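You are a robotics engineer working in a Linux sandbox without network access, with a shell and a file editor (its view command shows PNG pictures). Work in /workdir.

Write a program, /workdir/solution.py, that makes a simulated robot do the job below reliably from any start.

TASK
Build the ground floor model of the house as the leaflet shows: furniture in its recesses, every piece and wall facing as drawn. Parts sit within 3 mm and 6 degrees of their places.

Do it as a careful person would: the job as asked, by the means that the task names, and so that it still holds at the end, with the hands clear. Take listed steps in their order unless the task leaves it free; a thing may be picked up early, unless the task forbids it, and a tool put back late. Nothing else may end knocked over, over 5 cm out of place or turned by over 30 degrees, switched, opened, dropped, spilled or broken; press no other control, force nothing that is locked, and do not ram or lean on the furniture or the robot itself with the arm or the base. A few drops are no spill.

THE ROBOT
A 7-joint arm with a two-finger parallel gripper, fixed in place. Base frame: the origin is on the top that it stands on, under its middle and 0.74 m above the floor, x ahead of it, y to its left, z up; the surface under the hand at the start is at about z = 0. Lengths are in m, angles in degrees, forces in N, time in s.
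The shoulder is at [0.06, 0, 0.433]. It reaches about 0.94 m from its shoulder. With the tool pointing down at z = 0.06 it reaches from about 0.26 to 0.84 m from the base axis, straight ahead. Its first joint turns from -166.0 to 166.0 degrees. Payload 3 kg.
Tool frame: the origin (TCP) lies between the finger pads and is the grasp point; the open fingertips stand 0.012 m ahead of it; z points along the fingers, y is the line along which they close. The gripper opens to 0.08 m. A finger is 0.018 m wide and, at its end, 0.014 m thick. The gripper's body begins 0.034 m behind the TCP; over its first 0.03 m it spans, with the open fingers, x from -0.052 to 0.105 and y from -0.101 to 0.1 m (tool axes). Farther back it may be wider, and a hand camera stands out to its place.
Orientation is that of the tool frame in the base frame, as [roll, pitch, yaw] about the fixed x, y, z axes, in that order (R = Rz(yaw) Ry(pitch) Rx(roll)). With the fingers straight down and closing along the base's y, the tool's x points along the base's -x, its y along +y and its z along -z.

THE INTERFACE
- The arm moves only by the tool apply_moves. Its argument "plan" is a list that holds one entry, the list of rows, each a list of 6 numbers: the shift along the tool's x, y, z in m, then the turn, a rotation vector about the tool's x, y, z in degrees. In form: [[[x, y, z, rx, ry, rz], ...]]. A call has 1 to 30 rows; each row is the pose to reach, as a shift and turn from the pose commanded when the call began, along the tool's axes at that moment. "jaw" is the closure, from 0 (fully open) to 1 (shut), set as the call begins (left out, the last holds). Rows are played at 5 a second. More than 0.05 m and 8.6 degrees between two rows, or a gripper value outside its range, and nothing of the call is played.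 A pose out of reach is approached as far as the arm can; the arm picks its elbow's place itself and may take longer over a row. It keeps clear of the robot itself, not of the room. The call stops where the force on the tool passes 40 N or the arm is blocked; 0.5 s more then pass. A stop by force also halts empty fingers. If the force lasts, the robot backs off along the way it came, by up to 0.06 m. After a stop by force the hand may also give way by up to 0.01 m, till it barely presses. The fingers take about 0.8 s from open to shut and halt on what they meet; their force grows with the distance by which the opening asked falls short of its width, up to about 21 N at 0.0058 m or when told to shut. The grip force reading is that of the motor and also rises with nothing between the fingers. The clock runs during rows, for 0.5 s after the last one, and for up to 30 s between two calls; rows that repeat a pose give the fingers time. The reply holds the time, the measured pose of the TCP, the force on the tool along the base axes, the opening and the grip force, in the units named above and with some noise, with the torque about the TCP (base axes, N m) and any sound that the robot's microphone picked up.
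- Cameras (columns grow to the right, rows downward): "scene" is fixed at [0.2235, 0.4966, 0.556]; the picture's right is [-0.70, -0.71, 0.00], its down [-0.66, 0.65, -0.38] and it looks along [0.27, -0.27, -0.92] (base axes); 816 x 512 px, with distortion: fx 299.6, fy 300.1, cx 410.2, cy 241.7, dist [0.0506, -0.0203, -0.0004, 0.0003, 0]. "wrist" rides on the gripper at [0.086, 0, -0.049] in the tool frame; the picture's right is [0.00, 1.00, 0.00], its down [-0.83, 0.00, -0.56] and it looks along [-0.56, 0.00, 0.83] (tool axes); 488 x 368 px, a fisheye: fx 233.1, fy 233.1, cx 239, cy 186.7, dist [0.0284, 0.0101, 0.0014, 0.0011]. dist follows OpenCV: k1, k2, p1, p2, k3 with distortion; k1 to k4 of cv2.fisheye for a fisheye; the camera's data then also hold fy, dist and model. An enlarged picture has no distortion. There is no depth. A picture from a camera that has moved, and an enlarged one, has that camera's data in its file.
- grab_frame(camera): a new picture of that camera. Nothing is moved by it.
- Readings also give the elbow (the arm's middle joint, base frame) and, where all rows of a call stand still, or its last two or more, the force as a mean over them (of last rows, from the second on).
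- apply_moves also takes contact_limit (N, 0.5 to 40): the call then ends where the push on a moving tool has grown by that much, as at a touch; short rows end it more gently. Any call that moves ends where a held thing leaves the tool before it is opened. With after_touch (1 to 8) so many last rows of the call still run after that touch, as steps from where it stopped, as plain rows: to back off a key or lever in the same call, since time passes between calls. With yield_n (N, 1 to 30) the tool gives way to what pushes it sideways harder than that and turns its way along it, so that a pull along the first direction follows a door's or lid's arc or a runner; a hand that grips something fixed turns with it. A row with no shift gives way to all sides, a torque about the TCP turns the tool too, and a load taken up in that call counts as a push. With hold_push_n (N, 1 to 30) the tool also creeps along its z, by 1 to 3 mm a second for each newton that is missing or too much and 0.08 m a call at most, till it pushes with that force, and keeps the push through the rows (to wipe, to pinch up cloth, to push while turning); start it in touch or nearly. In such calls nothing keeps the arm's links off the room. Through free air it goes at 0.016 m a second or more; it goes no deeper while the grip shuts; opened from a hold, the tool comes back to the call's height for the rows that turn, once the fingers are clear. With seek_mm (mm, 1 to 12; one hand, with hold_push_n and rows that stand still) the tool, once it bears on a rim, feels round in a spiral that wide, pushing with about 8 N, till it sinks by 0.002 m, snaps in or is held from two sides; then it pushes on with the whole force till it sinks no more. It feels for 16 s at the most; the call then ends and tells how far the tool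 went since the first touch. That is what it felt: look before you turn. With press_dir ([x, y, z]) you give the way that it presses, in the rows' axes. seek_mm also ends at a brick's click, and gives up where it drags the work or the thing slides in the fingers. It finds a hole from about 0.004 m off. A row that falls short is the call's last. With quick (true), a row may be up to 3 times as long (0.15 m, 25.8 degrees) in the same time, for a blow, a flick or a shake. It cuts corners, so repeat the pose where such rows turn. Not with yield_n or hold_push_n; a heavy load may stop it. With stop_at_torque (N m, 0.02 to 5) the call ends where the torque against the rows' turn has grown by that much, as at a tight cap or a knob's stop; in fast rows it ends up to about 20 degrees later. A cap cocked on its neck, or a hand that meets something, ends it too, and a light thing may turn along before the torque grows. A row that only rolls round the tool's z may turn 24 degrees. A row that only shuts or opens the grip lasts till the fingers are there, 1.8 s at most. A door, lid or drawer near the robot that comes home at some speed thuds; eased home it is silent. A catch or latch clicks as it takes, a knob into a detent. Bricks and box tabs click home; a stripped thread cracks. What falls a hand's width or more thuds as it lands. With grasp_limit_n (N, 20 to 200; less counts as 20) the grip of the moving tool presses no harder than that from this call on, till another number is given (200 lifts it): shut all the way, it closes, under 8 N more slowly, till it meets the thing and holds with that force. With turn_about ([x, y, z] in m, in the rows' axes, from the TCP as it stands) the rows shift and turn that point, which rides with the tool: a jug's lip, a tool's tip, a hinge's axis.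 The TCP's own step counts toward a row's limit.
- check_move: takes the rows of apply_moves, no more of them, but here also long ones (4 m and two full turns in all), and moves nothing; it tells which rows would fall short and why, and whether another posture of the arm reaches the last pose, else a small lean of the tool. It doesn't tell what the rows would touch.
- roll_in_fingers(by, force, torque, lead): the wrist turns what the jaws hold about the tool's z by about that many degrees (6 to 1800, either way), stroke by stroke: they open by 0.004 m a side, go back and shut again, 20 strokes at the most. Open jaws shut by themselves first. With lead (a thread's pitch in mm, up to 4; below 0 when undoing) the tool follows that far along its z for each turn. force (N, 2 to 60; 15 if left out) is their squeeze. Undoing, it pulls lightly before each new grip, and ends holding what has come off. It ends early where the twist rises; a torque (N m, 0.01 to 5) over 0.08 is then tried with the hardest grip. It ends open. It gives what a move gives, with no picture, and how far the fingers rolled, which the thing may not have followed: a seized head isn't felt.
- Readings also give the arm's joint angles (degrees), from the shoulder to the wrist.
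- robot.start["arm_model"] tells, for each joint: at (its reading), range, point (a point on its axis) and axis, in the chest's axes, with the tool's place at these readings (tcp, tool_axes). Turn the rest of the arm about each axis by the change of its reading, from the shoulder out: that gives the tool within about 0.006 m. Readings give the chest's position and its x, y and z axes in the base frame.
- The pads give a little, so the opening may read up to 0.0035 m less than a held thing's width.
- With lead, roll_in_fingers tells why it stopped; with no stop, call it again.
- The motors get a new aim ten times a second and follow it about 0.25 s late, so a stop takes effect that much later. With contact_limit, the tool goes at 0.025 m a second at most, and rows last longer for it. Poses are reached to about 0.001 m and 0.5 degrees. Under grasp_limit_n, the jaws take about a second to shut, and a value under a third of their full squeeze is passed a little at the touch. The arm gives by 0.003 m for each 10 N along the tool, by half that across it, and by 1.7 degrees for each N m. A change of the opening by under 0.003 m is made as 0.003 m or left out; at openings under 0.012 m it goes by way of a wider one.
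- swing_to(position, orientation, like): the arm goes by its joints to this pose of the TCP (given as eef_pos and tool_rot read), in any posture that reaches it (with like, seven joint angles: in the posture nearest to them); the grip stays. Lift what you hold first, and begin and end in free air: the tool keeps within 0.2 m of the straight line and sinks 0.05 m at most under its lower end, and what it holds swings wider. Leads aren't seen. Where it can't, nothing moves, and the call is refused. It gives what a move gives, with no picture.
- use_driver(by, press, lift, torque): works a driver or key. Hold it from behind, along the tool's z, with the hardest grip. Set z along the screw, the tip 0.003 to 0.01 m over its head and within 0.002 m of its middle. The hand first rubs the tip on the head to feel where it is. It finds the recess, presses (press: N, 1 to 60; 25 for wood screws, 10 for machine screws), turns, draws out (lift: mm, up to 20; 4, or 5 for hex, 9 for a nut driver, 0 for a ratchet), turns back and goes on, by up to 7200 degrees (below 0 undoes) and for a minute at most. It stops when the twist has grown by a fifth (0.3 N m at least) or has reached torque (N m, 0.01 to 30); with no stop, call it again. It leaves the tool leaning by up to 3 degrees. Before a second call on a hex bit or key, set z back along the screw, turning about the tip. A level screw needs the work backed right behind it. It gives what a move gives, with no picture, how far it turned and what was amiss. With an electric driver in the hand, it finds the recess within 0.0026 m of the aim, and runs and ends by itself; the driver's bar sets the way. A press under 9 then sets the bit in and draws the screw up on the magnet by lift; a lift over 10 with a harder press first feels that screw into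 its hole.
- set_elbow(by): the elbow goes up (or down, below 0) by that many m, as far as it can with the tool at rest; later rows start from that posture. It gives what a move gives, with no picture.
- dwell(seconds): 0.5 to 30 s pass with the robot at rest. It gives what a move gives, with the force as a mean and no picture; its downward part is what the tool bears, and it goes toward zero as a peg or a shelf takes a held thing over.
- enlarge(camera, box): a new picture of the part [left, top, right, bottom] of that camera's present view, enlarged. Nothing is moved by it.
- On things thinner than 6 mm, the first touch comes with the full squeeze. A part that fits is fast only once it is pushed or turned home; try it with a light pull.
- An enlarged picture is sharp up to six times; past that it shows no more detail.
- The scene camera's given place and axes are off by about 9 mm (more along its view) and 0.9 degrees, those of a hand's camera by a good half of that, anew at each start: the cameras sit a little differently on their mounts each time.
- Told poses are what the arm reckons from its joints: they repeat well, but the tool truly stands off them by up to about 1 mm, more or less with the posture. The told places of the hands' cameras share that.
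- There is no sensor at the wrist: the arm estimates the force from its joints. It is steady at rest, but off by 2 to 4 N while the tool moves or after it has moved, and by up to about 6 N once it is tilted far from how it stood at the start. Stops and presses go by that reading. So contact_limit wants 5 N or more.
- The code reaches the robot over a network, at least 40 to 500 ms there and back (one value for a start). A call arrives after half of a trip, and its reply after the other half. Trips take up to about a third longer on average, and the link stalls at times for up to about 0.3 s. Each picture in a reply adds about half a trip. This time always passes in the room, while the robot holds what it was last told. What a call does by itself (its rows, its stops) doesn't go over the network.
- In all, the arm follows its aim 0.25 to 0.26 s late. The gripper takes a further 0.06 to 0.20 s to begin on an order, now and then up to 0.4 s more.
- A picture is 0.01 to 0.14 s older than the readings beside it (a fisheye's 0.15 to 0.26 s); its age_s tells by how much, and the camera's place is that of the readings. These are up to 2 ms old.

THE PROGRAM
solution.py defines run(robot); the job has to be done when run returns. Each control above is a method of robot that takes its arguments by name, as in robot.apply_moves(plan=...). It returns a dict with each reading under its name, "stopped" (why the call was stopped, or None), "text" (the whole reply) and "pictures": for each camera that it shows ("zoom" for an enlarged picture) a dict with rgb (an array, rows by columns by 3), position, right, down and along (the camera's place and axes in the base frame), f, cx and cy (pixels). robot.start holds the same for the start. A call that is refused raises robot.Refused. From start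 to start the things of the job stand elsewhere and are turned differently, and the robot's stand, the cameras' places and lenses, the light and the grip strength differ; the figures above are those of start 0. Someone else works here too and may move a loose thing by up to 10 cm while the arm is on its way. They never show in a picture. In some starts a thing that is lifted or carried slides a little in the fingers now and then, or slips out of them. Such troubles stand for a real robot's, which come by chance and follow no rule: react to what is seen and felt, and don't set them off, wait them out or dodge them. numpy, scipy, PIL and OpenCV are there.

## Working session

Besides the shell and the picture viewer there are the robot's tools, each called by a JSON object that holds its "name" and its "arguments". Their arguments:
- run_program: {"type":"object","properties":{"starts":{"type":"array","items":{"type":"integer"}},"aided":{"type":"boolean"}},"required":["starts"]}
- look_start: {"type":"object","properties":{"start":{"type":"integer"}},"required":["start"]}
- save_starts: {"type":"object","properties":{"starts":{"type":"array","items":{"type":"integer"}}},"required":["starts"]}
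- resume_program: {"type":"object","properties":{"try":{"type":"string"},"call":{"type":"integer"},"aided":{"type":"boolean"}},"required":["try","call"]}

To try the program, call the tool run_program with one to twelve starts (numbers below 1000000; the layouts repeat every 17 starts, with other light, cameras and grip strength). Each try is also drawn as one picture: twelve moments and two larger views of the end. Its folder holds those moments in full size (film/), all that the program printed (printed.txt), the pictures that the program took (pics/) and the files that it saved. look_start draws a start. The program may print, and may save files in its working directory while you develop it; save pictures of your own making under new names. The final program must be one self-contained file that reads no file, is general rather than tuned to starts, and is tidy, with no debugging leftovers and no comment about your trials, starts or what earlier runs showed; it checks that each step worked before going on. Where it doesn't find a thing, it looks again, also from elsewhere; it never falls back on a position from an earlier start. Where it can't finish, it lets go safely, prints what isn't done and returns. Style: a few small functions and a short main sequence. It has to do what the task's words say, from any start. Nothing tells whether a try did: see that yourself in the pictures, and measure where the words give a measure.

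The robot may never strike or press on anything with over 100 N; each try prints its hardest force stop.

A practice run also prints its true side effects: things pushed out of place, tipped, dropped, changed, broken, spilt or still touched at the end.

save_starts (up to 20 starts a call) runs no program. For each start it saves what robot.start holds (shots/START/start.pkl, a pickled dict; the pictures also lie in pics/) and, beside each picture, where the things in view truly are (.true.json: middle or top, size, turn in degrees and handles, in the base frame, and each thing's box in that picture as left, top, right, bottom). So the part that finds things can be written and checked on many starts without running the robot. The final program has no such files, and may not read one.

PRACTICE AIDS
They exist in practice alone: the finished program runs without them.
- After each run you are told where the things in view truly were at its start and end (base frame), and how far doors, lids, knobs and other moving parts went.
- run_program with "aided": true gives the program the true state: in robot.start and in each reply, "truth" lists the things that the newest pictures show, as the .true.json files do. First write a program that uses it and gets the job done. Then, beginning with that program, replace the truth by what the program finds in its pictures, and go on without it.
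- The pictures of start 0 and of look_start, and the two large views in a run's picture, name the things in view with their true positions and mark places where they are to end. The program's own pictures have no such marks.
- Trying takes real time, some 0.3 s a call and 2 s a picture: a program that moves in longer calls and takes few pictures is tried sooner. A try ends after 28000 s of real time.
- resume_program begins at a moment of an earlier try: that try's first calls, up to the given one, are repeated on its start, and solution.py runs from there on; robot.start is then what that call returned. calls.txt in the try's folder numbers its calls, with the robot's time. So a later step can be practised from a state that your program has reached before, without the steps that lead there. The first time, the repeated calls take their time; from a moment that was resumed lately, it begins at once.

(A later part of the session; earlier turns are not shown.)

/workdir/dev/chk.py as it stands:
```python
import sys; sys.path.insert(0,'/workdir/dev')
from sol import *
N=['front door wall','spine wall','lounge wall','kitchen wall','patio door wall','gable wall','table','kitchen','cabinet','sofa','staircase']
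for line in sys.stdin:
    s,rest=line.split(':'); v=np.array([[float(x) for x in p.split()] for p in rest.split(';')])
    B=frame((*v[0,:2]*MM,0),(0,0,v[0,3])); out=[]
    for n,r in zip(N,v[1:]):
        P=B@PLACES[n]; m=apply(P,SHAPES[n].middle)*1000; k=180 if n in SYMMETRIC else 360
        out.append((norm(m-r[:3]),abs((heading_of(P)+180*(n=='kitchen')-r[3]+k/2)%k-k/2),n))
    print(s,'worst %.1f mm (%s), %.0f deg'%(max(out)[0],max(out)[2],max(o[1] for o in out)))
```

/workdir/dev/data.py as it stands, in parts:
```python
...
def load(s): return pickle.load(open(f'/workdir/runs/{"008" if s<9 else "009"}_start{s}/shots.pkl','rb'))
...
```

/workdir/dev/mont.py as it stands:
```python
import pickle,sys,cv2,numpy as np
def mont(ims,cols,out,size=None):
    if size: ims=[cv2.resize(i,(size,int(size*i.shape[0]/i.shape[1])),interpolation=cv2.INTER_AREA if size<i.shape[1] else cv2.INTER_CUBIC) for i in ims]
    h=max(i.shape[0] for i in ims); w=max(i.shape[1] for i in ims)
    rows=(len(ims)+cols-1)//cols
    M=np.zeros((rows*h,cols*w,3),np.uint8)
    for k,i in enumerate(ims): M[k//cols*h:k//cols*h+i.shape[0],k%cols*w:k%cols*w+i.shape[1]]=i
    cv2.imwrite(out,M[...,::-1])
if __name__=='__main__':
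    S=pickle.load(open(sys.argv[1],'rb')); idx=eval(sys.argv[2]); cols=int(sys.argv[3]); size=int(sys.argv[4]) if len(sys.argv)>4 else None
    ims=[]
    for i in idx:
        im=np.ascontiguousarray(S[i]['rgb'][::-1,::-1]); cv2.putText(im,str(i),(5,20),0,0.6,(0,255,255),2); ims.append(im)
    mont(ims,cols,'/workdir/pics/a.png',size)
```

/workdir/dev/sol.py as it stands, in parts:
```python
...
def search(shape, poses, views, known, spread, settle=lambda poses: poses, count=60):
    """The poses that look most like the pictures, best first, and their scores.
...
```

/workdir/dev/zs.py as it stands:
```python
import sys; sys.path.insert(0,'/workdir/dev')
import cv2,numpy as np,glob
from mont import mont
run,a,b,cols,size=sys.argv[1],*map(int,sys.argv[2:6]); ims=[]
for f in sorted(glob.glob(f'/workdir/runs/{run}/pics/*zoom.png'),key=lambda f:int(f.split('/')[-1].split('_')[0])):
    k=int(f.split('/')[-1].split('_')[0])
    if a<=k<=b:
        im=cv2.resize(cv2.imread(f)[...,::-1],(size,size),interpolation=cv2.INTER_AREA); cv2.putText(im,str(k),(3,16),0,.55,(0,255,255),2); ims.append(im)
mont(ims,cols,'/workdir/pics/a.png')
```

```bash
cd /workdir && cat > /tmp/fh2.py <<'E'
import pickle,numpy as np
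np.set_printoptions(suppress=True,precision=2,linewidth=200)
o=pickle.load(open('/tmp/fh0.pkl','rb'))+pickle.load(open('/tmp/fh1.pkl','rb')); print(len(o))
def pick(r,var,up,thr,margin):
    first,F=r[0],np.array(r[1][var])
    if first[0]>=thr: return first
    F=F[F[:,2]<up]
    if len(F) and F[:,0].max()>first[0]+margin: return F[F[:,0].argmax()]
    return first
for var,up,thr,margin in ((0,99,.62,.06),(0,99,2,.06),(1,99,2,.06),(0,1.5,2,.06),(1,1.5,2,.06),(1,1.5,.62,.06),(1,1.5,.68,.06),(1,1.5,.72,.06),(1,1.5,.72,.04),(1,1.5,.72,.08)):
    e=np.array([[pick(r,var,up,thr,margin)[1] for r in x[3]] for x in o])
    print(var,up,thr,margin,'false >1.5/3:',(e[:,0]>1.5).sum(),(e[:,0]>3).sum(),' slid unrecovered >1.5/3:',(e[:,1]>1.5).sum(),(e[:,1]>3).sum())
for x in o:
    a,b=[pick(r,1,1.5,2,.06) for r in x[3]]
    if a[1]>1.5 or b[1]>2 or x[3][1][0][0]>.62 and x[3][1][0][1]>2: print(x[:3],'still',np.array(x[3][0][0]),np.array(a),'slid',np.array(x[3][1][0]),np.array(b))
E
python3 /tmp/fh2.py
```

```text
120
0 99 0.62 0.06 false >1.5/3: 2 1  slid unrecovered >1.5/3: 58 40
0 99 2 0.06 false >1.5/3: 12 10  slid unrecovered >1.5/3: 55 33
1 99 2 0.06 false >1.5/3: 11 8  slid unrecovered >1.5/3: 52 32
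0 1.5 2 0.06 false >1.5/3: 10 8  slid unrecovered >1.5/3: 55 33
1 1.5 2 0.06 false >1.5/3: 9 6  slid unrecovered >1.5/3: 52 32
1 1.5 0.62 0.06 false >1.5/3: 3 1  slid unrecovered >1.5/3: 57 41
1 1.5 0.68 0.06 false >1.5/3: 4 2  slid unrecovered >1.5/3: 55 37
1 1.5 0.72 0.06 false >1.5/3: 9 6  slid unrecovered >1.5/3: 52 34
1 1.5 0.72 0.04 false >1.5/3: 10 6  slid unrecovered >1.5/3: 52 34
1 1.5 0.72 0.08 false >1.5/3: 6 4  slid unrecovered >1.5/3: 52 34
('022_start44', 48, 'lounge wall') still [0.7  0.57 0.05] [ 0.79 15.27 -3.01] slid [0.73 3.47 0.01] [ 0.79 16.14 -7.06]
('022_start44', 63, 'front door wall') still [ 0.77  0.47 -0.04] [ 0.77  0.47 -0.04] slid [ 0.62 42.4  -0.04] [  0.78   1.71 -18.17]
('022_start44', 78, 'patio door wall') still [ 0.79  0.08 -0.1 ] [ 0.79  0.08 -0.1 ] slid [ 0.7  25.08 -0.09] [  0.79   0.55 -10.  ]
('022_start45', 98, 'lounge wall') still [0.78 0.08 0.01] [0.78 0.08 0.01] slid [ 0.39 36.   -0.01] [  0.77   2.98 -12.51]
('022_start45', 132, 'patio door wall') still [ 0.71  0.19 -0.57] [ 0.82  3.89 -4.33] slid [ 0.46 12.53 -0.14] [  0.82   3.78 -14.96]
('022_start50', 68, 'front door wall') still [ 0.78  0.22 -0.11] [ 0.78  0.22 -0.11] slid [ 0.72  4.37 -0.79] [ 0.78  2.3  -6.36]
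('022_start50', 83, 'patio door wall') still [0.74 0.19 0.35] [0.74 0.19 0.35] slid [ 0.55 25.99 -0.36] [  0.77   3.74 -11.67]
('023_start55', 68, 'kitchen wall') still [0.77 0.05 0.06] [0.77 0.05 0.06] slid [ 0.35 11.69  0.04] [  0.77   3.36 -11.01]
('023_start58', 77, 'front door wall') still [ 0.8   0.2  -0.15] [ 0.8   0.2  -0.15] slid [ 0.51 34.73  0.13] [  0.82   3.36 -15.77]
('023_start60', 55, 'spine wall') still [0.71 0.08 0.76] [0.71 0.08 0.76] slid [ 0.61 16.34 -0.7 ] [ 0.76  6.88 -4.89]
('024_start1', 28, 'sofa') still [0.73 0.02 0.28] [0.73 0.02 0.28] slid [ 0.47  4.74 -1.07] [  0.79  15.7  -11.91]
('024_start15', 94, 'kitchen wall') still [ 0.75  0.02 -0.08] [ 0.75  0.02 -0.08] slid [ 0.55  3.45 -0.65] [ 0.75  3.57 -4.71]
('024_start2', 69, 'lounge wall') still [0.79 0.25 0.13] [0.79 0.25 0.13] slid [ 0.69 36.69  0.16] [  0.81   3.84 -13.2 ]
('024_start2', 166, 'patio door wall') still [ 0.81  0.15 -0.36] [ 0.81  0.15 -0.36] slid [ 0.66 32.63 -0.11] [  0.82   2.09 -14.66]
('024_start3', 23, 'sofa') still [0.6  0.02 1.04] [0.6  0.02 1.04] slid [ 0.4   4.95 -1.91] [ 0.61  2.84 -7.35]
('024_start3', 64, 'spine wall') still [0.71 0.02 1.02] [0.71 0.02 1.02] slid [ 0.39 25.38 -0.6 ] [ 0.77 16.18 -6.74]
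('024_start5', 43, 'kitchen') still [ 0.74  0.05 -0.1 ] [ 0.74  0.05 -0.1 ] slid [ 0.32  7.81 -0.15] [  0.81  13.96 -14.42]
('024_start8', 99, 'front door wall') still [ 0.76  0.12 -0.34] [ 0.76  0.12 -0.34] slid [ 0.46 11.97 -0.53] [  0.81   6.07 -13.93]
('025_start14', 70, 'lounge wall') still [0.86 0.33 0.23] [0.86 0.33 0.23] slid [ 0.77 12.59 -0.64] [ 0.87  2.58 -7.85]
('025_start14', 135, 'patio door wall') still [ 0.88  0.08 -0.42] [ 0.88  0.08 -0.42] slid [ 0.7  34.54 -0.33] [  0.89   1.06 -16.69]
('025_start16', 71, 'spine wall') still [ 0.66  0.23 -0.08] [ 0.66  0.23 -0.08] slid [ 0.64 21.25  0.06] [ 0.64 21.25  0.06]
('025_start16', 145, 'gable wall') still [0.7  0.03 0.1 ] [0.7  0.03 0.1 ] slid [ 0.53 20.76 -0.02] [ 0.68  8.41 -7.2 ]
('022_start44', 42, 'staircase') still [ 0.72  0.01 -0.03] [ 0.78  1.71 -0.74] slid [ 0.44  8.05 -0.19] [ 0.78  2.   -8.48]
('022_start44', 55, 'spine wall') still [0.76 0.2  0.78] [0.76 0.2  0.78] slid [ 0.71 35.11  0.04] [ 0.83  5.82 -5.75]
('022_start45', 106, 'spine wall') still [0.61 0.12 0.18] [0.61 0.12 0.18] slid [ 0.44  9.14 -0.51] [  0.65  63.15 -18.33]
('022_start45', 122, 'kitchen wall') still [ 0.54  1.15 -0.62] [ 0.54  1.15 -0.62] slid [ 0.36 10.74 -0.02] [ 0.61 31.4  -4.89]
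('022_start45', 144, 'gable wall') still [ 0.77  0.1  -0.25] [ 0.77  0.1  -0.25] slid [ 0.52 22.69 -0.19] [ 0.79  2.94 -9.31]
('022_start50', 27, 'table') still [ 0.59  0.16 -0.18] [ 0.59  0.16 -0.18] slid [ 0.25  4.39 -1.77] [ 0.66 18.73 -5.17]
('022_start50', 47, 'staircase') still [ 0.75  0.03 -0.01] [ 0.75  0.03 -0.01] slid [0.64 4.98 0.25] [ 0.76  0.36 -4.38]
('022_start50', 75, 'kitchen wall') still [ 0.66  0.06 -0.05] [ 0.66  0.06 -0.05] slid [ 0.42  9.64 -0.31] [ 0.66  2.08 -9.24]
('022_start50', 90, 'gable wall') still [0.79 0.17 0.03] [0.79 0.17 0.03] slid [ 0.36 36.73 -0.1 ] [  0.8    5.93 -18.04]
('022_start54', 46, 'lounge wall') still [0.78 0.07 0.23] [0.78 0.07 0.23] slid [ 0.54 17.56 -0.57] [ 0.8   5.65 -8.48]
('022_start54', 82, 'gable wall') still [ 0.83  0.04 -0.31] [ 0.83  0.04 -0.31] slid [ 0.52 26.99  0.02] [ 0.86  2.73 -8.77]
('023_start55', 53, 'spine wall') still [0.81 0.02 0.06] [0.81 0.02 0.06] slid [ 0.57 18.71 -0.05] [ 0.82  5.14 -7.8 ]
('023_start55', 83, 'gable wall') still [0.8  0.11 0.22] [0.8  0.11 0.22] slid [ 0.51  8.22 -0.7 ] [ 0.84  4.74 -7.81]
('023_start58', 61, 'lounge wall') still [ 0.79  0.11 -0.35] [ 0.79  0.11 -0.35] slid [ 0.52 16.81 -0.35] [  0.82   4.8  -12.9 ]
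('023_start58', 84, 'kitchen wall') still [ 0.7   0.04 -0.16] [ 0.77  4.   -0.71] slid [ 0.44 10.62 -0.28] [  0.77   4.67 -10.88]
('023_start60', 63, 'front door wall') still [0.73 0.53 0.9 ] [0.73 0.53 0.9 ] slid [ 0.6  36.02 -0.21] [  0.79   6.08 -12.45]
('023_start60', 86, 'gable wall') still [ 0.65  0.13 -0.02] [ 0.65  0.13 -0.02] slid [ 0.57 23.5  -0.16] [ 0.69  8.93 -4.11]
('024_start15', 39, 'cabinet') still [0.74 2.33 0.51] [0.74 2.33 0.51] slid [ 0.42  9.39 -0.9 ] [  0.76   2.71 -10.79]
('024_start15', 80, 'spine wall') still [0.83 0.08 0.05] [0.83 0.08 0.05] slid [ 0.68  4.64 -0.83] [ 0.84  0.05 -5.41]
('024_start2', 40, 'kitchen') still [ 0.45 11.16  0.38] [ 0.66 29.58 -9.47] slid [ 0.3  20.89 -0.49] [ 0.68 10.29 -7.66]
('024_start2', 101, 'kitchen wall') still [ 0.82  0.45 -0.05] [ 0.82  0.45 -0.05] slid [ 0.61  4.24 -0.48] [ 0.84  2.68 -6.05]
('024_start2', 173, 'gable wall') still [ 0.79  0.05 -0.07] [ 0.79  0.05 -0.07] slid [ 0.67 22.6  -0.73] [  0.81   5.96 -12.58]
('024_start3', 54, 'lounge wall') still [ 0.72  0.08 -0.88] [ 0.81  3.99 -4.56] slid [ 0.53 36.63 -0.1 ] [  0.81   3.98 -19.85]
('024_start3', 115, 'gable wall') still [ 0.77  0.26 -0.14] [ 0.77  0.26 -0.14] slid [ 0.37 30.7  -0.27] [  0.78   2.71 -14.65]
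('024_start8', 85, 'spine wall') still [ 0.81  0.09 -0.16] [ 0.81  0.09 -0.16] slid [ 0.65 16.92 -0.62] [  0.81   6.13 -11.24]
('025_start16', 96, 'front door wall') still [0.67 0.15 0.62] [ 0.75 56.8   0.36] slid [ 0.64 20.35 -0.39] [ 0.75  8.42 -9.13]
('025_start16', 111, 'patio door wall') still [ 0.75  0.12 -0.12] [ 0.75  0.12 -0.12] slid [ 0.63 13.32 -0.61] [ 0.75  0.48 -9.66]
('025_start6', 25, 'sofa') still [0.55 2.68 0.21] [ 0.65  1.66 -0.8 ] slid [ 0.41  6.52 -1.15] [ 0.67  4.09 -4.73]
('025_start6', 39, 'kitchen') still [0.74 0.11 0.19] [0.74 0.11 0.19] slid [ 0.4   5.2  -0.46] [ 0.78  2.09 -6.21]
```

```bash
cd /workdir && grep -E "fit (sight|best fit_held) " runs/01[4-9]*/log.txt runs/02[0-5]*/log.txt | grep -v " base \| rack " | python3 -c "
import sys,re,numpy as np
n=0
for l in sys.stdin:
    m=re.search(r'runs/(\S+)/log.txt: *fit (sight|best fit_held) (.*) v (\[.*\]) q (\S+) \[(.*)\]',l); v=np.array([*map(float,m[6].split())]); n+=1
    if m[2]!='sight' or np.linalg.norm(v[:3])>2.2 or abs(v[3:]).max()>2: print(m[1],m[2][:4],m[3],m[4],m[5],*v)
print(n)
" | cut -c1-110; grep -c "does not go in" runs/0[12]*/printed.txt | grep -v ":0"; ls -d runs/01[4-9]* runs/02[0-8]* | wc -l
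```

```text
020_start19 sigh table [29] 0.75 0.1 -0.4 -1.1 -2.7 -0.1 0.0
021_start31 best cabinet [36] 0.73 0.2 0.2 0.2 -4.4 0.3 0.4
021_start39 sigh staircase [48] 0.75 -0.7 -2.0 1.6 -1.7 0.2 -0.2
022_start44 best table [30] 0.60 -0.1 0.1 5.4 0.7 0.2 -0.2
022_start45 best sofa [51] 0.65 0.9 5.7 3.0 1.3 0.1 -0.3
022_start45 best sofa [52] 0.66 -0.3 3.8 0.5 -0.9 0.2 -0.2
022_start45 best sofa [66] 0.63 -0.6 0.3 6.5 0.6 -1.6 -0.3
022_start45 best spine wall [106] 0.65 0.9 0.6 7.0 -0.2 0.2 0.1
022_start45 best kitchen wall [122] 0.75 -0.2 0.4 4.3 1.3 0.1 -0.0
022_start50 best table [27] 0.63 0.2 2.8 5.6 6.2 -0.2 -0.0
023_start60 best sofa [25] 0.67 0.3 -0.3 1.1 -0.3 0.0 -0.3
024_start1 best sofa [23] 0.67 1.5 0.0 0.2 -0.0 11.7 -0.0
024_start1 best sofa [24] 0.67 -3.5 0.3 -1.0 1.2 1.3 0.0
024_start15 best gable wall [133] 0.64 31.2 0.0 -3.5 -0.5 -25.2 0.1
024_start15 best gable wall [134] 0.66 3.9 0.8 3.1 1.0 -2.2 0.1
024_start2 best kitchen [40] 0.76 -5.9 1.4 0.1 0.3 -2.9 -0.0
024_start2 best patio door wall [115] 0.62 0.1 -4.6 -0.1 0.3 -0.4 0.3
024_start3 best sofa [23] 0.61 -3.6 -0.4 4.8 -0.2 3.8 -0.1
024_start5 sigh table [35] 0.78 0.5 0.4 -3.2 -0.0 -0.1 0.1
024_start8 sigh table [32] 0.38 0.7 3.3 0.5 1.4 0.1 0.2
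024_start8 best table [32] 0.82 -0.4 -5.2 0.5 -17.7 0.7 0.7
025_start12 sigh cabinet [31] 0.66 1.8 0.1 0.1 -0.0 -3.2 0.0
025_start12 best cabinet [32] 0.79 -8.0 -0.4 0.8 -0.4 3.5 0.1
025_start14 best sofa [32] 0.66 0.3 0.8 4.2 0.3 -0.1 0.1
025_start14 sigh table [38] 0.67 0.1 0.0 -3.4 -0.4 -0.0 0.0
025_start16 best spine wall [62] 0.74 -0.3 0.2 14.8 -1.1 -1.8 -0.0
025_start3 sigh table [29] 0.67 -0.1 1.0 0.8 2.1 0.2 -0.1
025_start6 best sofa [25] 0.72 0.1 -0.7 3.1 -1.1 0.6 -0.2
025_start9 best kitchen wall [76] 0.84 0.3 -1.4 5.3 -1.2 0.2 0.0
025_start9 sigh gable wall [95] 0.73 -0.3 2.7 0.3 1.5 0.0 -0.2
1228
runs/015_start3/printed.txt:4
runs/018_start24/printed.txt:1
runs/018_start25/printed.txt:1
runs/018_start29/printed.txt:4
runs/020_start28/printed.txt:1
runs/028_start74/printed.txt:1
67
```

```bash
cd /workdir && ./build && cmp solution.py dev/final_v2.py && python3 dev/zs.py 028_start86 138 300 7 220
```

```text
(no output)
```

View /workdir/pics/a.png

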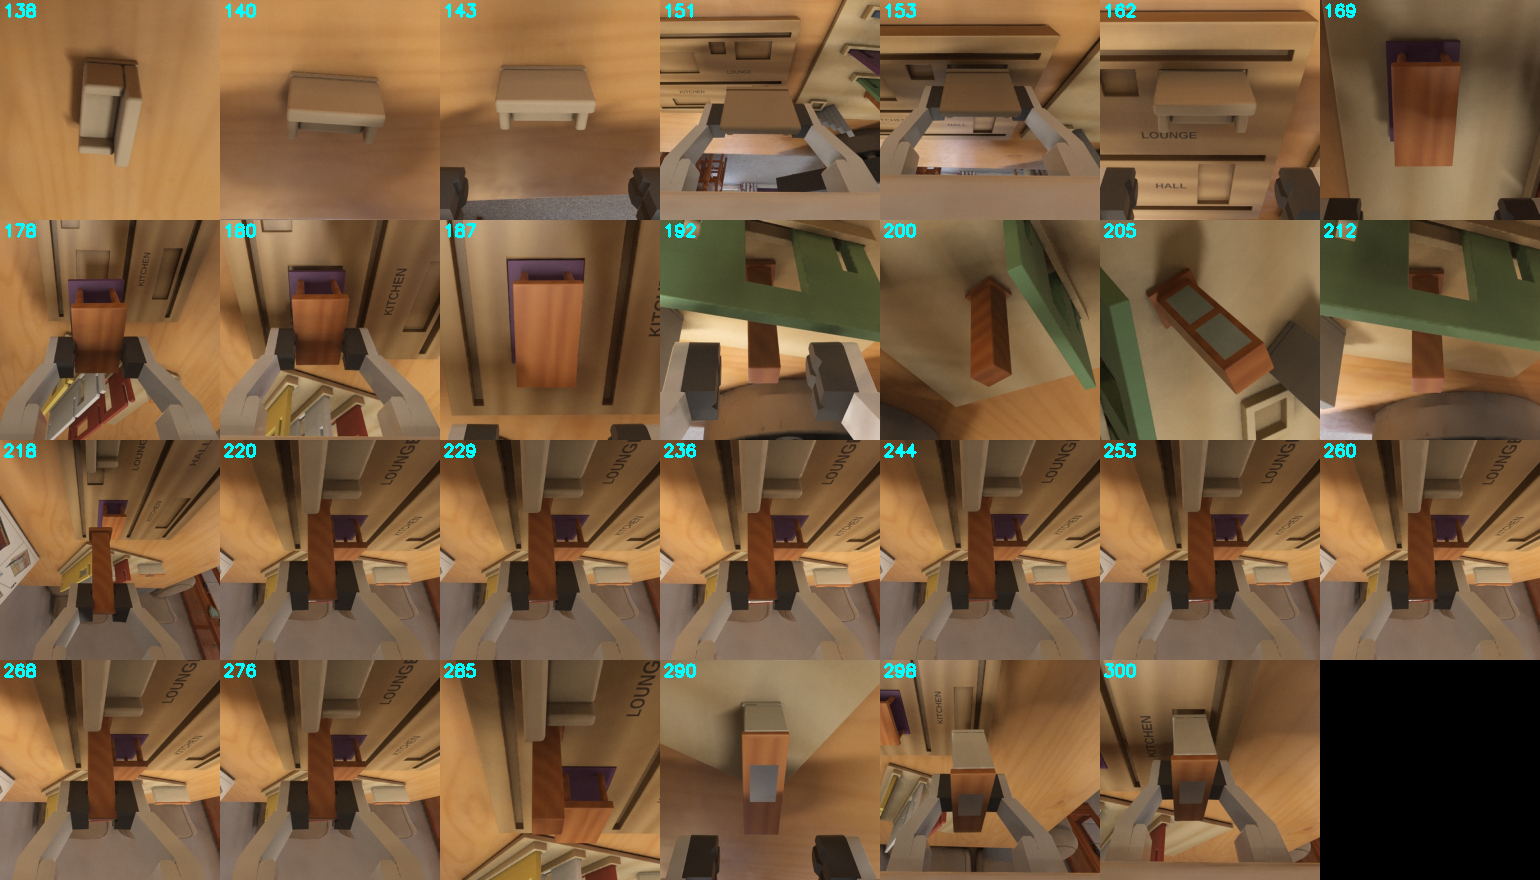

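{"name": "run_program", "arguments": {"starts": [78,79,80,81,82,83]}}

```text
start 78: the program ran to its end; ended at 1233 s after 412 calls; force stops 0; side effects: none; picture: runs/030_start78/film.png
truly, at the start (base frame, m): model base middle [0.467, 0.317, 0.009], turned -179.0 degrees; front door wall middle [0.127, 0.294, 0.04], turned 0.0 degrees; spine wall middle [0.127, 0.344, 0.04], turned 0.0 degrees; lounge wall middle [0.127, 0.394, 0.04], turned 0.0 degrees; kitchen wall middle [0.755, 0.3, 0.036], turned 0.0 degrees; patio door wall middle [0.755, 0.35, 0.036], turned 0.0 degrees; gable wall middle [0.755, 0.4, 0.036], turned 0.0 degrees; model table middle [0.232, 0.244, 0.023], turned 144.0 degrees; model kitchen middle [0.317, 0.12, 0.017], turned 77.0 degrees; model cabinet middle [0.728, 0.252, 0.037], turned -143.0 degrees; model sofa middle [0.719, 0.126, 0.017], turned 85.0 degrees; model staircase middle [0.784, 0.152, 0.031], turned 158.0 degrees; parts board middle [0.755, 0.295, 0.009], turned 0.0 degrees
truly, at the end (base frame, m): model base middle [0.467, 0.317, 0.009], turned -179.0 degrees; front door wall middle [0.466, 0.393, 0.043], turned -179.0 degrees; spine wall middle [0.466, 0.325, 0.043], turned -179.0 degrees; lounge wall middle [0.468, 0.241, 0.043], turned -179.0 degrees; kitchen wall middle [0.446, 0.359, 0.046], turned -89.0 degrees; patio door wall middle [0.567, 0.319, 0.046], turned -89.0 degrees; gable wall middle [0.367, 0.316, 0.046], turned -89.0 degrees; model table middle [0.515, 0.285, 0.029], turned -179.0 degrees; model kitchen middle [0.514, 0.376, 0.031], turned 1.0 degrees; model cabinet middle [0.45, 0.259, 0.043], turned -179.0 degrees; model sofa middle [0.401, 0.263, 0.031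], turned -179.0 degrees; model staircase middle [0.387, 0.358, 0.04], turned -179.0 degrees; leaflet middle [0.502, 0.56, 0.133], turned 6.0 degrees; parts board middle [0.755, 0.295, 0.009], turned 0.0 degrees
The ground floor is built.

start 79: the program ran to its end; ended at 1417 s after 451 calls; force stops 0; side effects: none; picture: runs/030_start79/film.png
truly, at the start (base frame, m): model base middle [0.484, 0.242, 0.009], turned 0.0 degrees; front door wall middle [0.178, 0.315, 0.04], turned 6.0 degrees; spine wall middle [0.173, 0.365, 0.04], turned 6.0 degrees; lounge wall middle [0.168, 0.415, 0.04], turned 6.0 degrees; kitchen wall middle [0.753, 0.306, 0.036], turned -2.0 degrees; patio door wall middle [0.754, 0.356, 0.036], turned -2.0 degrees; gable wall middle [0.755, 0.406, 0.036], turned -2.0 degrees; model table middle [0.126, 0.23, 0.023], turned 6.0 degrees; model kitchen middle [0.271, 0.217, 0.025], turned -74.0 degrees; model cabinet middle [0.782, 0.233, 0.037], turned 76.0 degrees; model sofa middle [0.771, 0.16, 0.021], turned -30.0 degrees; model staircase middle [0.878, 0.157, 0.031], turned -136.0 degrees; parts board middle [0.178, 0.311, 0.009], turned 6.0 degrees; leaflet middle [0.48, 0.563, 0.133], turned -1.0 degrees
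truly, at the end (base frame, m): model base middle [0.484, 0.242, 0.009], turned 0.0 degrees; front door wall middle [0.485, 0.166, 0.043], turned 0.0 degrees; spine wall middle [0.485, 0.234, 0.043], turned 0.0 degrees; lounge wall middle [0.484, 0.318, 0.043], turned 0.0 degrees; kitchen wall middle [0.505, 0.2, 0.046], turned 90.0 degrees; patio door wall middle [0.385, 0.241, 0.046], turned 90.0 degrees; gable wall middle [0.585, 0.243, 0.046], turned 90.0 degrees; model table middle [0.436, 0.275, 0.029], turned 0.0 degrees; model kitchen middle [0.437, 0.184, 0.031], turned -180.0 degrees; model cabinet middle [0.502, 0.3, 0.043], turned 0.0 degrees; model sofa middle [0.55, 0.296, 0.031], turned 1.0 degrees; model staircase middle [0.564, 0.2, 0.04], turned 0.0 degrees; parts board middle [0.178, 0.311, 0.009], turned 6.0 degrees; leaflet middle [0.48, 0.563, 0.133], turned -1.0 degrees; parts board middle [0.753, 0.301, 0.009], turned -2.0 degrees
The ground floor is built.

start 80: the program ran to its end; ended at 1296 s after 441 calls; force stops 0; side effects: none; picture: runs/030_start80/film.png
truly, at the start (base frame, m): model base middle [0.459, 0.304, 0.009], turned -2.0 degrees; front door wall middle [0.128, 0.299, 0.04], turned 11.0 degrees; spine wall middle [0.119, 0.348, 0.04], turned 11.0 degrees; lounge wall middle [0.11, 0.397, 0.04], turned 11.0 degrees; kitchen wall middle [0.732, 0.303, 0.036], turned 1.0 degrees; patio door wall middle [0.732, 0.353, 0.036], turned 1.0 degrees; gable wall middle [0.731, 0.403, 0.036], turned 1.0 degrees; model table middle [0.258, 0.167, 0.02], turned 60.0 degrees; model kitchen middle [0.202, 0.231, 0.025], turned 11.0 degrees; model cabinet middle [0.696, 0.137, 0.009], turned 97.0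 degrees; model sofa middle [0.631, 0.097, 0.017], turned 63.0 degrees; model staircase middle [0.85, 0.139, 0.026], turned 57.0 degrees; leaflet middle [0.483, 0.566, 0.133], turned 1.0 degrees; parts board middle [0.129, 0.294, 0.009], turned 11.0 degrees
truly, at the end (base frame, m): model base middle [0.459, 0.304, 0.009], turned -2.0 degrees; front door wall middle [0.456, 0.229, 0.043], turned -2.0 degrees; spine wall middle [0.458, 0.297, 0.043], turned -2.0 degrees; lounge wall middle [0.461, 0.38, 0.043], turned -2.0 degrees; kitchen wall middle [0.477, 0.262, 0.046], turned 88.0 degrees; patio door wall middle [0.359, 0.308, 0.046], turned 88.0 degrees; gable wall middle [0.558, 0.301, 0.046], turned 88.0 degrees; model table middle [0.412, 0.339, 0.029], turned -2.0 degrees; model kitchen middle [0.409, 0.248, 0.031], turned 178.0 degrees; model cabinet middle [0.478, 0.362, 0.043], turned -2.0 degrees; model sofa middle [0.527, 0.355, 0.031], turned -2.0 degrees; model staircase middle [0.536, 0.26, 0.04], turned -2.0 degrees; leaflet middle [0.483, 0.566, 0.133], turned 1.0 degrees; parts board middle [0.732, 0.298, 0.009], turned 1.0 degrees
The ground floor is built.

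start 81: the program ran to its end; ended at 1238 s after 426 calls; force stops 0; side effects: none; picture: runs/030_start81/film.png
truly, at the start (base frame, m): model base middle [0.451, 0.279, 0.009], turned -4.0 degrees; front door wall middle [0.167, 0.296, 0.04], turned -10.0 degrees; spine wall middle [0.176, 0.345, 0.04], turned -10.0 degrees; lounge wall middle [0.184, 0.395, 0.04], turned -10.0 degrees; kitchen wall middle [0.749, 0.283, 0.036], turned -2.0 degrees; patio door wall middle [0.751, 0.333, 0.036], turned -2.0 degrees; gable wall middle [0.752, 0.383, 0.036], turned -2.0 degrees; model table middle [0.094, 0.228, 0.023], turned -10.0 degrees; model kitchen middle [0.242, 0.158, 0.025], turned 79.0 degrees; model cabinet middle [0.644, 0.249, 0.037], turned 59.0 degrees; model sofa middle [0.829, 0.209, 0.025], turned -17.0 degrees; model staircase middle [0.65, 0.12, 0.013], turned 135.0 degrees
truly, at the end (base frame, m): model base middle [0.451, 0.279, 0.009], turned -4.0 degrees; front door wall middle [0.446, 0.203, 0.043], turned -4.0 degrees; spine wall middle [0.451, 0.271, 0.043], turned -4.0 degrees; lounge wall middle [0.458, 0.355, 0.043], turned -4.0 degrees; kitchen wall middle [0.469, 0.236, 0.046], turned 86.0 degrees; patio door wall middle [0.352, 0.287, 0.046], turned 86.0 degrees; gable wall middle [0.552, 0.272, 0.046], turned 85.0 degrees; model table middle [0.406, 0.316, 0.029], turned -4.0 degrees; model kitchen middle [0.399, 0.224, 0.031], turned 176.0 degrees; model cabinet middle [0.473, 0.335, 0.043], turned -4.0 degrees; model sofa middle [0.521, 0.327, 0.031], turned -4.0 degrees; model staircase middle [0.528, 0.231, 0.04], turned -4.0 degrees; parts board middle [0.749, 0.278, 0.009], turned -2.0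 degrees; leaflet middle [0.482, 0.58, 0.133], turned 0.0 degrees; parts board middle [0.166, 0.291, 0.009], turned -10.0 degrees
The ground floor is built.

start 82: the program ran to its end; ended at 1382 s after 445 calls; force stops 0; side effects: none; picture: runs/030_start82/film.png
truly, at the start (base frame, m): model base middle [0.495, 0.258, 0.009], turned 0.0 degrees; front door wall middle [0.193, 0.298, 0.04], turned -13.0 degrees; spine wall middle [0.204, 0.347, 0.04], turned -13.0 degrees; lounge wall middle [0.215, 0.395, 0.04], turned -13.0 degrees; kitchen wall middle [0.758, 0.298, 0.036], turned -1.0 degrees; patio door wall middle [0.759, 0.348, 0.036], turned -1.0 degrees; gable wall middle [0.76, 0.398, 0.036], turned -1.0 degrees; model table middle [0.118, 0.233, 0.023], turned -13.0 degrees; model kitchen middle [0.234, 0.136, 0.022], turned 79.0 degrees; model cabinet middle [0.699, 0.126, 0.029], turned 4.0 degrees; model sofa middle [0.792, 0.216, 0.025], turned -146.0 degrees; model staircase middle [0.881, 0.181, 0.034], turned 50.0 degrees; parts board middle [0.758, 0.293, 0.009], turned -1.0 degrees
truly, at the end (base frame, m): model base middle [0.495, 0.258, 0.009], turned 0.0 degrees; front door wall middle [0.496, 0.182, 0.043], turned 0.0 degrees; spine wall middle [0.495, 0.25, 0.043], turned 0.0 degrees; lounge wall middle [0.495, 0.334, 0.043], turned 0.0 degrees; kitchen wall middle [0.515, 0.216, 0.046], turned 90.0 degrees; patio door wall middle [0.395, 0.258, 0.046], turned 90.0 degrees; gable wall middle [0.596, 0.258, 0.046], turned 90.0 degrees; model table middle [0.448, 0.291, 0.029], turned 0.0 degrees; model kitchen middle [0.447, 0.2, 0.031], turned 180.0 degrees; model cabinet middle [0.514, 0.316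, 0.043], turned 0.0 degrees; model sofa middle [0.562, 0.311, 0.031], turned 0.0 degrees; model staircase middle [0.574, 0.215, 0.04], turned 0.0 degrees; parts board middle [0.192, 0.293, 0.009], turned -13.0 degrees; parts board middle [0.758, 0.293, 0.009], turned -1.0 degrees; leaflet middle [0.491, 0.563, 0.133], turned -3.0 degrees
The ground floor is built.

start 83: the program ran to its end; ended at 1331 s after 453 calls; force stops 0; side effects: none; picture: runs/030_start83/film.png
truly, at the start (base frame, m): model base middle [0.287, 0.401, 0.009], turned -176.0 degrees; front door wall middle [0.274, 0.71, 0.04], turned -61.0 degrees; spine wall middle [0.318, 0.734, 0.04], turned -61.0 degrees; lounge wall middle [0.362, 0.758, 0.04], turned -61.0 degrees; kitchen wall middle [0.3, 0.145, 0.036], turned -90.0 degrees; patio door wall middle [0.35, 0.145, 0.036], turned -90.0 degrees; gable wall middle [0.4, 0.145, 0.036], turned -90.0 degrees; model table middle [0.175, 0.724, 0.023], turned -61.0 degrees; model kitchen middle [0.264, 0.588, 0.025], turned -174.0 degrees; model cabinet middle [0.259, 0.292, 0.02], turned -3.0 degrees; model sofa middle [0.21, 0.169, 0.025], turned -138.0 degrees; model staircase middle [0.267, 0.015, 0.032], turned 162.0 degrees; leaflet middle [0.572, 0.465, 0.133], turned -90.0 degrees; parts board middle [0.295, 0.145, 0.009], turned -90.0 degrees; parts board middle [0.27, 0.708, 0.009], turned -61.0 degrees
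truly, at the end (base frame, m): model base middle [0.287, 0.401, 0.009], turned -176.0 degrees; front door wall middle [0.282, 0.477, 0.043], turned -176.0 degrees; spine wall middle [0.287, 0.409, 0.043], turned -176.0 degrees; lounge wall middle [0.292, 0.325, 0.043], turned -176.0 degrees; kitchen wall middle [0.264, 0.442, 0.046], turned -86.0 degrees; patio door wall middle [0.387, 0.408, 0.046], turned -86.0 degrees; gable wall middle [0.187, 0.394, 0.046], turned -86.0 degrees; model table middle [0.338, 0.371, 0.029], turned -176.0 degrees; model kitchen middle [0.33, 0.462, 0.031], turned 4.0 degrees; model cabinet middle [0.273, 0.342, 0.043], turned -176.0 degrees; model sofa middle [0.225, 0.343, 0.031], turned -176.0 degrees; model staircase middle [0.206, 0.437, 0.04], turned -176.0 degrees; leaflet middle [0.572, 0.465, 0.133], turned -90.0 degrees; parts board middle [0.27, 0.708, 0.009], turned -61.0 degrees; parts board middle [0.295, 0.145, 0.009], turned -90.0 degrees
The ground floor is built.
```

```bash
cd /workdir && python3 dev/chk.py <<'E'
74:497 292 9 78;572 277 43 78;505 290 43 78;423 307 43 78;543 303 46 168;477 194 46 168;519 390 46 168;456 252 29 78;544 234 31 -102;444 321 43 78;459 368 31 78;555 361 40 78
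75:371 287 9 -89;295 286 43 -89;363 287 43 -89;447 289 43 -89;330 267 46 1;369 387 46 1;373 188 46 1;403 336 29 91;311 335 31 91;429 271 43 -89;425 222 31 -89;330 208 40 -89
76:352 224 9 -83;277 214 43 -83;345 224 43 -83;428 235 43 -83;314 199 46 7;340 324 46 8;366 126 46 8;379 276 29 -83;289 264 31 97;413 214 43 -82;414 165 31 -83;321 141 40 -82
77:424 240 9 3;428 164 43 3;425 232 43 3;421 316 43 3;447 199 46 93;325 235 46 93;524 245 46 93;374 270 29 -177;379 180 31 -177;439 298 43 3;487 296 31 3;506 202 40 3
78:467 317 9 -179;466 393 43 -179;466 325 43 -179;468 241 43 -179;446 359 46 -89;567 319 46 -89;367 316 46 -89;515 285 29 -179;514 376 31 1;450 259 43 -179;401 263 31 -179;387 358 40 -179
79:484 242 9 0;485 166 43 0;485 234 43 0;484 318 43 0;505 200 46 90;385 241 46 90;585 243 46 90;436 275 29 0;437 184 31 -180;502 300 43 0;550 296 31 1;564 200 40 0
80:459 304 9 -2;456 229 43 -2;458 297 43 -2;461 380 43 -2;477 262 46 88;359 308 46 88;558 301 46 88;412 339 29 -2;409 248 31 178;478 362 43 -2;527 355 31 -2;536 260 40 -2
81:451 279 9 -4;446 203 43 -4;451 271 43 -4;458 355 43 -4;469 236 46 86;352 287 46 86;552 272 46 85;406 316 29 -4;399 224 31 176;473 335 43 -4;521 327 31 -4;528 231 40 -4
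82:495 258 9 0;496 182 43 0;495 250 43 0;495 334 43 0;515 216 46 90;395 258 46 90;596 258 46 90;448 291 29 0;447 200 31 180;514 316 43 0;562 311 31 0;574 215 40 0
83:287 401 9 -176;282 477 43 -176;287 409 43 -176;292 325 43 -176;264 442 46 -86;387 408 46 -86;187 394 46 -86;338 371 29 -176;330 462 31 4;273 342 43 -176;225 343 31 -176;206 437 40 -176
E
```

```text
74 worst 1.4 mm (table), 0 deg
75 worst 1.8 mm (kitchen), 0 deg
76 worst 2.2 mm (gable wall), 1 deg
77 worst 1.1 mm (lounge wall), 0 deg
78 worst 1.5 mm (sofa), 0 deg
79 worst 1.4 mm (patio door wall), 1 deg
80 worst 1.3 mm (spine wall), 0 deg
81 worst 1.8 mm (lounge wall), 1 deg
82 worst 1.5 mm (sofa), 0 deg
83 worst 1.0 mm (table), 0 deg
```

{"name": "run_program", "arguments": {"starts": [84,85,87,88,89,103]}}

```text
start 84: the program ran to its end; ended at 1657 s after 551 calls; force stops 0; side effects: none; picture: runs/031_start84/film.png
truly, at the start (base frame, m): model base middle [0.479, 0.293, 0.009], turned 89.0 degrees; front door wall middle [0.204, 0.301, 0.04], turned -12.0 degrees; spine wall middle [0.215, 0.35, 0.04], turned -12.0 degrees; lounge wall middle [0.225, 0.399, 0.04], turned -12.0 degrees; kitchen wall middle [0.784, 0.318, 0.036], turned 4.0 degrees; patio door wall middle [0.78, 0.368, 0.036], turned 4.0 degrees; gable wall middle [0.777, 0.417, 0.036], turned 4.0 degrees; model table middle [0.128, 0.236, 0.023], turned -12.0 degrees; model kitchen middle [0.285, 0.232, 0.025], turned -70.0 degrees; model cabinet middle [0.766, 0.142, 0.009], turned -76.0 degrees; model sofa middle [0.817, 0.194, 0.025], turned -177.0 degrees; model staircase middle [0.644, 0.108, 0.026], turned 49.0 degrees
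truly, at the end (base frame, m): model base middle [0.479, 0.293, 0.009], turned 89.0 degrees; front door wall middle [0.555, 0.292, 0.043], turned 89.0 degrees; spine wall middle [0.487, 0.294, 0.043], turned 89.0 degrees; lounge wall middle [0.403, 0.295, 0.043], turned 89.0 degrees; kitchen wall middle [0.521, 0.313, 0.046], turned -1.0 degrees; patio door wall middle [0.476, 0.194, 0.046], turned 179.0 degrees; gable wall middle [0.481, 0.394, 0.046], turned 179.0 degrees; model table middle [0.445, 0.246, 0.029], turned -91.0 degrees; model kitchen middle [0.536, 0.244, 0.031], turned -91.0 degrees; model cabinet middle [0.422, 0.313, 0.043], turned 88.0 degrees; model sofa middle [0.428, 0.361, 0.031], turned 89.0 degrees; model staircase middle [0.523, 0.371, 0.04], turned 89.0 degrees; leaflet middle [0.517, 0.566, 0.133], turned 1.0 degrees; parts board middle [0.784, 0.313, 0.009], turned 4.0 degrees; parts board middle [0.203, 0.296, 0.009], turned -12.0 degrees
sofa: it is not seated
cabinet: the arm was stopped on its way
cabinet: it has slipped out of the fingers
kitchen wall: the arm was stopped on its way
kitchen wall: it has slipped out of the fingers
The ground floor is built.

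start 85: the program ran to its end; ended at 1299 s after 474 calls; force stops 0; side effects: none; picture: runs/031_start85/film.png
truly, at the start (base frame, m): model base middle [0.433, 0.259, 0.009], turned 93.0 degrees; front door wall middle [0.104, 0.322, 0.04], turned -2.0 degrees; spine wall middle [0.106, 0.372, 0.04], turned -2.0 degrees; lounge wall middle [0.107, 0.422, 0.04], turned -2.0 degrees; kitchen wall middle [0.681, 0.309, 0.036], turned -2.0 degrees; patio door wall middle [0.683, 0.359, 0.036], turned -2.0 degrees; gable wall middle [0.685, 0.409, 0.036], turned -2.0 degrees; model table middle [0.042, 0.244, 0.023], turned -2.0 degrees; model kitchen middle [0.204, 0.122, 0.017], turned -44.0 degrees; model cabinet middle [0.658, 0.14, 0.029], turned -65.0 degrees; model sofa middle [0.779, 0.154, 0.02], turned -10.0 degrees; model staircase middle [0.78, 0.224, 0.034], turned -6.0 degrees; parts board middle [0.68, 0.304, 0.009], turned -2.0 degrees; leaflet middle [0.418, 0.578, 0.133], turned 2.0 degrees
truly, at the end (base frame, m): model base middle [0.433, 0.259, 0.009], turned 93.0 degrees; front door wall middle [0.51, 0.262, 0.043], turned 93.0 degrees; spine wall middle [0.442, 0.259, 0.043], turned 93.0 degrees; lounge wall middle [0.358, 0.255, 0.043], turned 93.0 degrees; kitchen wall middle [0.475, 0.28, 0.046], turned -177.0 degrees; patio door wall middle [0.438, 0.159, 0.046], turned -177.0 degrees; gable wall middle [0.429, 0.359, 0.046], turned -177.0 degrees; model table middle [0.403, 0.209, 0.029], turned -87.0 degrees; model kitchen middle [0.493, 0.213, 0.031], turned -87.0 degrees; model cabinet middle [0.375, 0.274, 0.043], turned 92.0 degrees; model sofa middle [0.378, 0.322, 0.031], turned 93.0 degrees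; model staircase middle [0.472, 0.339, 0.04], turned 92.0 degrees; parts board middle [0.68, 0.304, 0.009], turned -2.0 degrees; leaflet middle [0.418, 0.578, 0.133], turned 2.0 degrees
The ground floor is built.

start 87: the program ran to its end; ended at 1749 s after 634 calls; force stops 0; side effects: none; picture: runs/031_start87/film.png
truly, at the start (base frame, m): model base middle [0.378, 0.322, 0.009], turned -6.0 degrees; front door wall middle [0.021, 0.342, 0.04], turned 0.0 degrees; spine wall middle [0.021, 0.392, 0.04], turned 0.0 degrees; lounge wall middle [0.021, 0.442, 0.04], turned 0.0 degrees; kitchen wall middle [0.655, 0.3, 0.036], turned 0.0 degrees; patio door wall middle [0.655, 0.35, 0.036], turned 0.0 degrees; gable wall middle [0.655, 0.4, 0.036], turned 0.0 degrees; model table middle [-0.038, 0.262, 0.023], turned 0.0 degrees; model kitchen middle [0.192, 0.081, 0.017], turned 177.0 degrees; model cabinet middle [0.744, 0.176, 0.037], turned 104.0 degrees; model sofa middle [0.575, 0.164, 0.023], turned -65.0 degrees; model staircase middle [0.668, 0.14, 0.026], turned -81.0 degrees
truly, at the end (base frame, m): model base middle [0.378, 0.322, 0.009], turned -6.0 degrees; front door wall middle [0.371, 0.247, 0.043], turned -6.0 degrees; spine wall middle [0.377, 0.315, 0.043], turned -6.0 degrees; lounge wall middle [0.386, 0.399, 0.043], turned -6.0 degrees; kitchen wall middle [0.394, 0.279, 0.046], turned 84.0 degrees; patio door wall middle [0.279, 0.333, 0.046], turned 84.0 degrees; gable wall middle [0.478, 0.313, 0.046], turned 84.0 degrees; model table middle [0.333, 0.36, 0.029], turned 174.0 degrees; model kitchen middle [0.325, 0.27, 0.031], turned 174.0 degrees; model cabinet middle [0.402, 0.378, 0.043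], turned -6.0 degrees; model sofa middle [0.449, 0.368, 0.031], turned -6.0 degrees; model staircase middle [0.453, 0.273, 0.04], turned -6.0 degrees; leaflet middle [0.394, 0.576, 0.133], turned 3.0 degrees; parts board middle [0.655, 0.295, 0.009], turned 0.0 degrees
sofa: the arm was stopped on its way
sofa: it has slipped out of the fingers
kitchen: it does not go in
lounge wall: the hand is empty
lounge wall: it has slipped out of the fingers
The ground floor is built.

start 88: the program ran to its end; ended at 1255 s after 440 calls; force stops 0; side effects: none; picture: runs/031_start88/film.png
truly, at the start (base frame, m): model base middle [0.524, 0.083, 0.009], turned 49.0 degrees; front door wall middle [0.749, 0.316, 0.04], turned -126.0 degrees; spine wall middle [0.789, 0.287, 0.04], turned -126.0 degrees; lounge wall middle [0.83, 0.258, 0.04], turned -126.0 degrees; kitchen wall middle [0.31, -0.12, 0.036], turned -135.0 degrees; patio door wall middle [0.345, -0.156, 0.036], turned -135.0 degrees; gable wall middle [0.381, -0.191, 0.036], turned -135.0 degrees; model table middle [0.719, 0.412, 0.023], turned -126.0 degrees; model kitchen middle [0.608, 0.278, 0.025], turned 133.0 degrees; model cabinet middle [0.288, 0.084, 0.029], turned -148.0 degrees; model sofa middle [0.208, 0.107, 0.017], turned -174.0 degrees; model staircase middle [0.269, -0.033, 0.034], turned -50.0 degrees; leaflet middle [0.741, -0.062, 0.133], turned -132.0 degrees; parts board middle [0.307, -0.117, 0.009], turned -135.0 degrees
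truly, at the end (base frame, m): model base middle [0.524, 0.083, 0.009], turned 49.0 degrees; front door wall middle [0.582, 0.033, 0.043], turned 49.0 degrees; spine wall middle [0.531, 0.078, 0.043], turned 49.0 degrees; lounge wall middle [0.468, 0.134, 0.043], turned 49.0 degrees; kitchen wall middle [0.569, 0.071, 0.046], turned 139.0 degrees; patio door wall middle [0.459, 0.008, 0.046], turned 139.0 degrees; gable wall middle [0.591, 0.159, 0.046], turned 139.0 degrees; model table middle [0.467, 0.07, 0.029], turned 49.0 degrees; model kitchen middle [0.536, 0.009, 0.031], turned -131.0 degrees; model cabinet middle [0.492, 0.135, 0.043], turned 49.0 degrees; model sofa middle [0.528, 0.167, 0.031], turned 49.0 degrees; model staircase middle [0.608, 0.115, 0.04], turned 49.0 degrees; leaflet middle [0.741, -0.062, 0.133], turned -132.0 degrees; parts board middle [0.745, 0.319, 0.009], turned -126.0 degrees; parts board middle [0.307, -0.117, 0.009], turned -135.0 degrees
The ground floor is built.

start 89: the program ran to its end; ended at 1544 s after 496 calls; force stops 0; side effects: none; picture: runs/031_start89/film.png
truly, at the start (base frame, m): model base middle [0.478, 0.248, 0.009], turned -75.0 degrees; front door wall middle [0.157, 0.309, 0.04], turned -7.0 degrees; spine wall middle [0.163, 0.358, 0.04], turned -7.0 degrees; lounge wall middle [0.17, 0.408, 0.04], turned -7.0 degrees; kitchen wall middle [0.743, 0.305, 0.036], turned -1.0 degrees; patio door wall middle [0.744, 0.355, 0.036], turned -1.0 degrees; gable wall middle [0.745, 0.405, 0.036], turned -1.0 degrees; model table middle [0.087, 0.237, 0.023], turned -7.0 degrees; model kitchen middle [0.237, 0.192, 0.025], turned 44.0 degrees; model cabinet middle [0.657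, 0.141, 0.029], turned -128.0 degrees; model sofa middle [0.772, 0.257, 0.025], turned 122.0 degrees; model staircase middle [0.852, 0.211, 0.034], turned -88.0 degrees
truly, at the end (base frame, m): model base middle [0.478, 0.248, 0.009], turned -75.0 degrees; front door wall middle [0.405, 0.228, 0.043], turned -75.0 degrees; spine wall middle [0.47, 0.246, 0.043], turned -75.0 degrees; lounge wall middle [0.551, 0.267, 0.043], turned -75.0 degrees; kitchen wall middle [0.443, 0.218, 0.046], turned 15.0 degrees; patio door wall middle [0.452, 0.344, 0.046], turned 15.0 degrees; gable wall middle [0.505, 0.151, 0.046], turned 15.0 degrees; model table middle [0.49, 0.301, 0.031], turned -75.0 degrees; model kitchen middle [0.409, 0.279, 0.031], turned 105.0 degrees; model cabinet middle [0.538, 0.246, 0.043], turned -75.0 degrees; model sofa middle [0.546, 0.198, 0.031], turned -75.0 degrees; model staircase middle [0.457, 0.161, 0.04], turned -75.0 degrees; parts board middle [0.156, 0.304, 0.009], turned -7.0 degrees; parts board middle [0.742, 0.3, 0.009], turned -1.0 degrees; leaflet middle [0.464, 0.569, 0.133], turned -3.0 degrees
patio door wall: the arm was stopped on its way
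patio door wall: it has slipped out of the fingers
patio door wall: the arm was stopped on its way
patio door wall: it has slipped out of the fingers
The ground floor is built.

start 103: the program ran to its end; ended at 1515 s after 543 calls; force stops 0; side effects: none; picture: runs/031_start103/film.png
truly, at the start (base frame, m): model base middle [0.491, 0.097, 0.009], turned -131.0 degrees; front door wall middle [0.717, 0.326, 0.04], turned -158.0 degrees; spine wall middle [0.736, 0.28, 0.04], turned -158.0 degrees; lounge wall middle [0.754, 0.233, 0.04], turned -158.0 degrees; kitchen wall middle [0.302, -0.112, 0.036], turned -136.0 degrees; patio door wall middle [0.337, -0.148, 0.036], turned -136.0 degrees; gable wall middle [0.372, -0.184, 0.036], turned -136.0 degrees; model table middle [0.744, 0.423, 0.023], turned -158.0 degrees; model kitchen middle [0.593, 0.39, 0.025], turned 143.0 degrees; model cabinet middle [0.27, -0.091, 0.037], turned -29.0 degrees; model sofa middle [0.186, -0.046, 0.025], turned 136.0 degrees; model staircase middle [0.269, 0.001, 0.034], turned 176.0 degrees; leaflet middle [0.737, -0.066, 0.133], turned -134.0 degrees; parts board middle [0.298, -0.109, 0.009], turned -136.0 degrees; parts board middle [0.716, 0.331, 0.009], turned -158.0 degrees
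truly, at the end (base frame, m): model base middle [0.491, 0.097, 0.009], turned -131.0 degrees; front door wall middle [0.434, 0.147, 0.043], turned -131.0 degrees; spine wall middle [0.485, 0.103, 0.043], turned -131.0 degrees; lounge wall middle [0.549, 0.048, 0.043], turned -131.0 degrees; kitchen wall middle [0.447, 0.109, 0.046], turned -41.0 degrees; patio door wall middle [0.557, 0.173, 0.046], turned -41.0 degrees; gable wall middle [0.426, 0.022, 0.046], turned -41.0 degrees; model table middle [0.547, 0.112, 0.029], turned 49.0 degrees; model kitchen middle [0.478, 0.171, 0.031], turned 49.0 degrees; model cabinet middle [0.523, 0.046, 0.043], turned -131.0 degrees; model sofa middle [0.489, 0.012, 0.031], turned -130.0 degrees; model staircase middle [0.408, 0.065, 0.04], turned -131.0 degrees; parts board middle [0.298, -0.109, 0.009], turned -136.0 degrees; leaflet middle [0.737, -0.066, 0.133], turned -134.0 degrees
sofa: the arm was stopped on its way
sofa: it has slipped out of the fingers
cabinet: it could not be picked up
kitchen: the arm was stopped on its way
kitchen: it has slipped out of the fingers
The ground floor is built.
```

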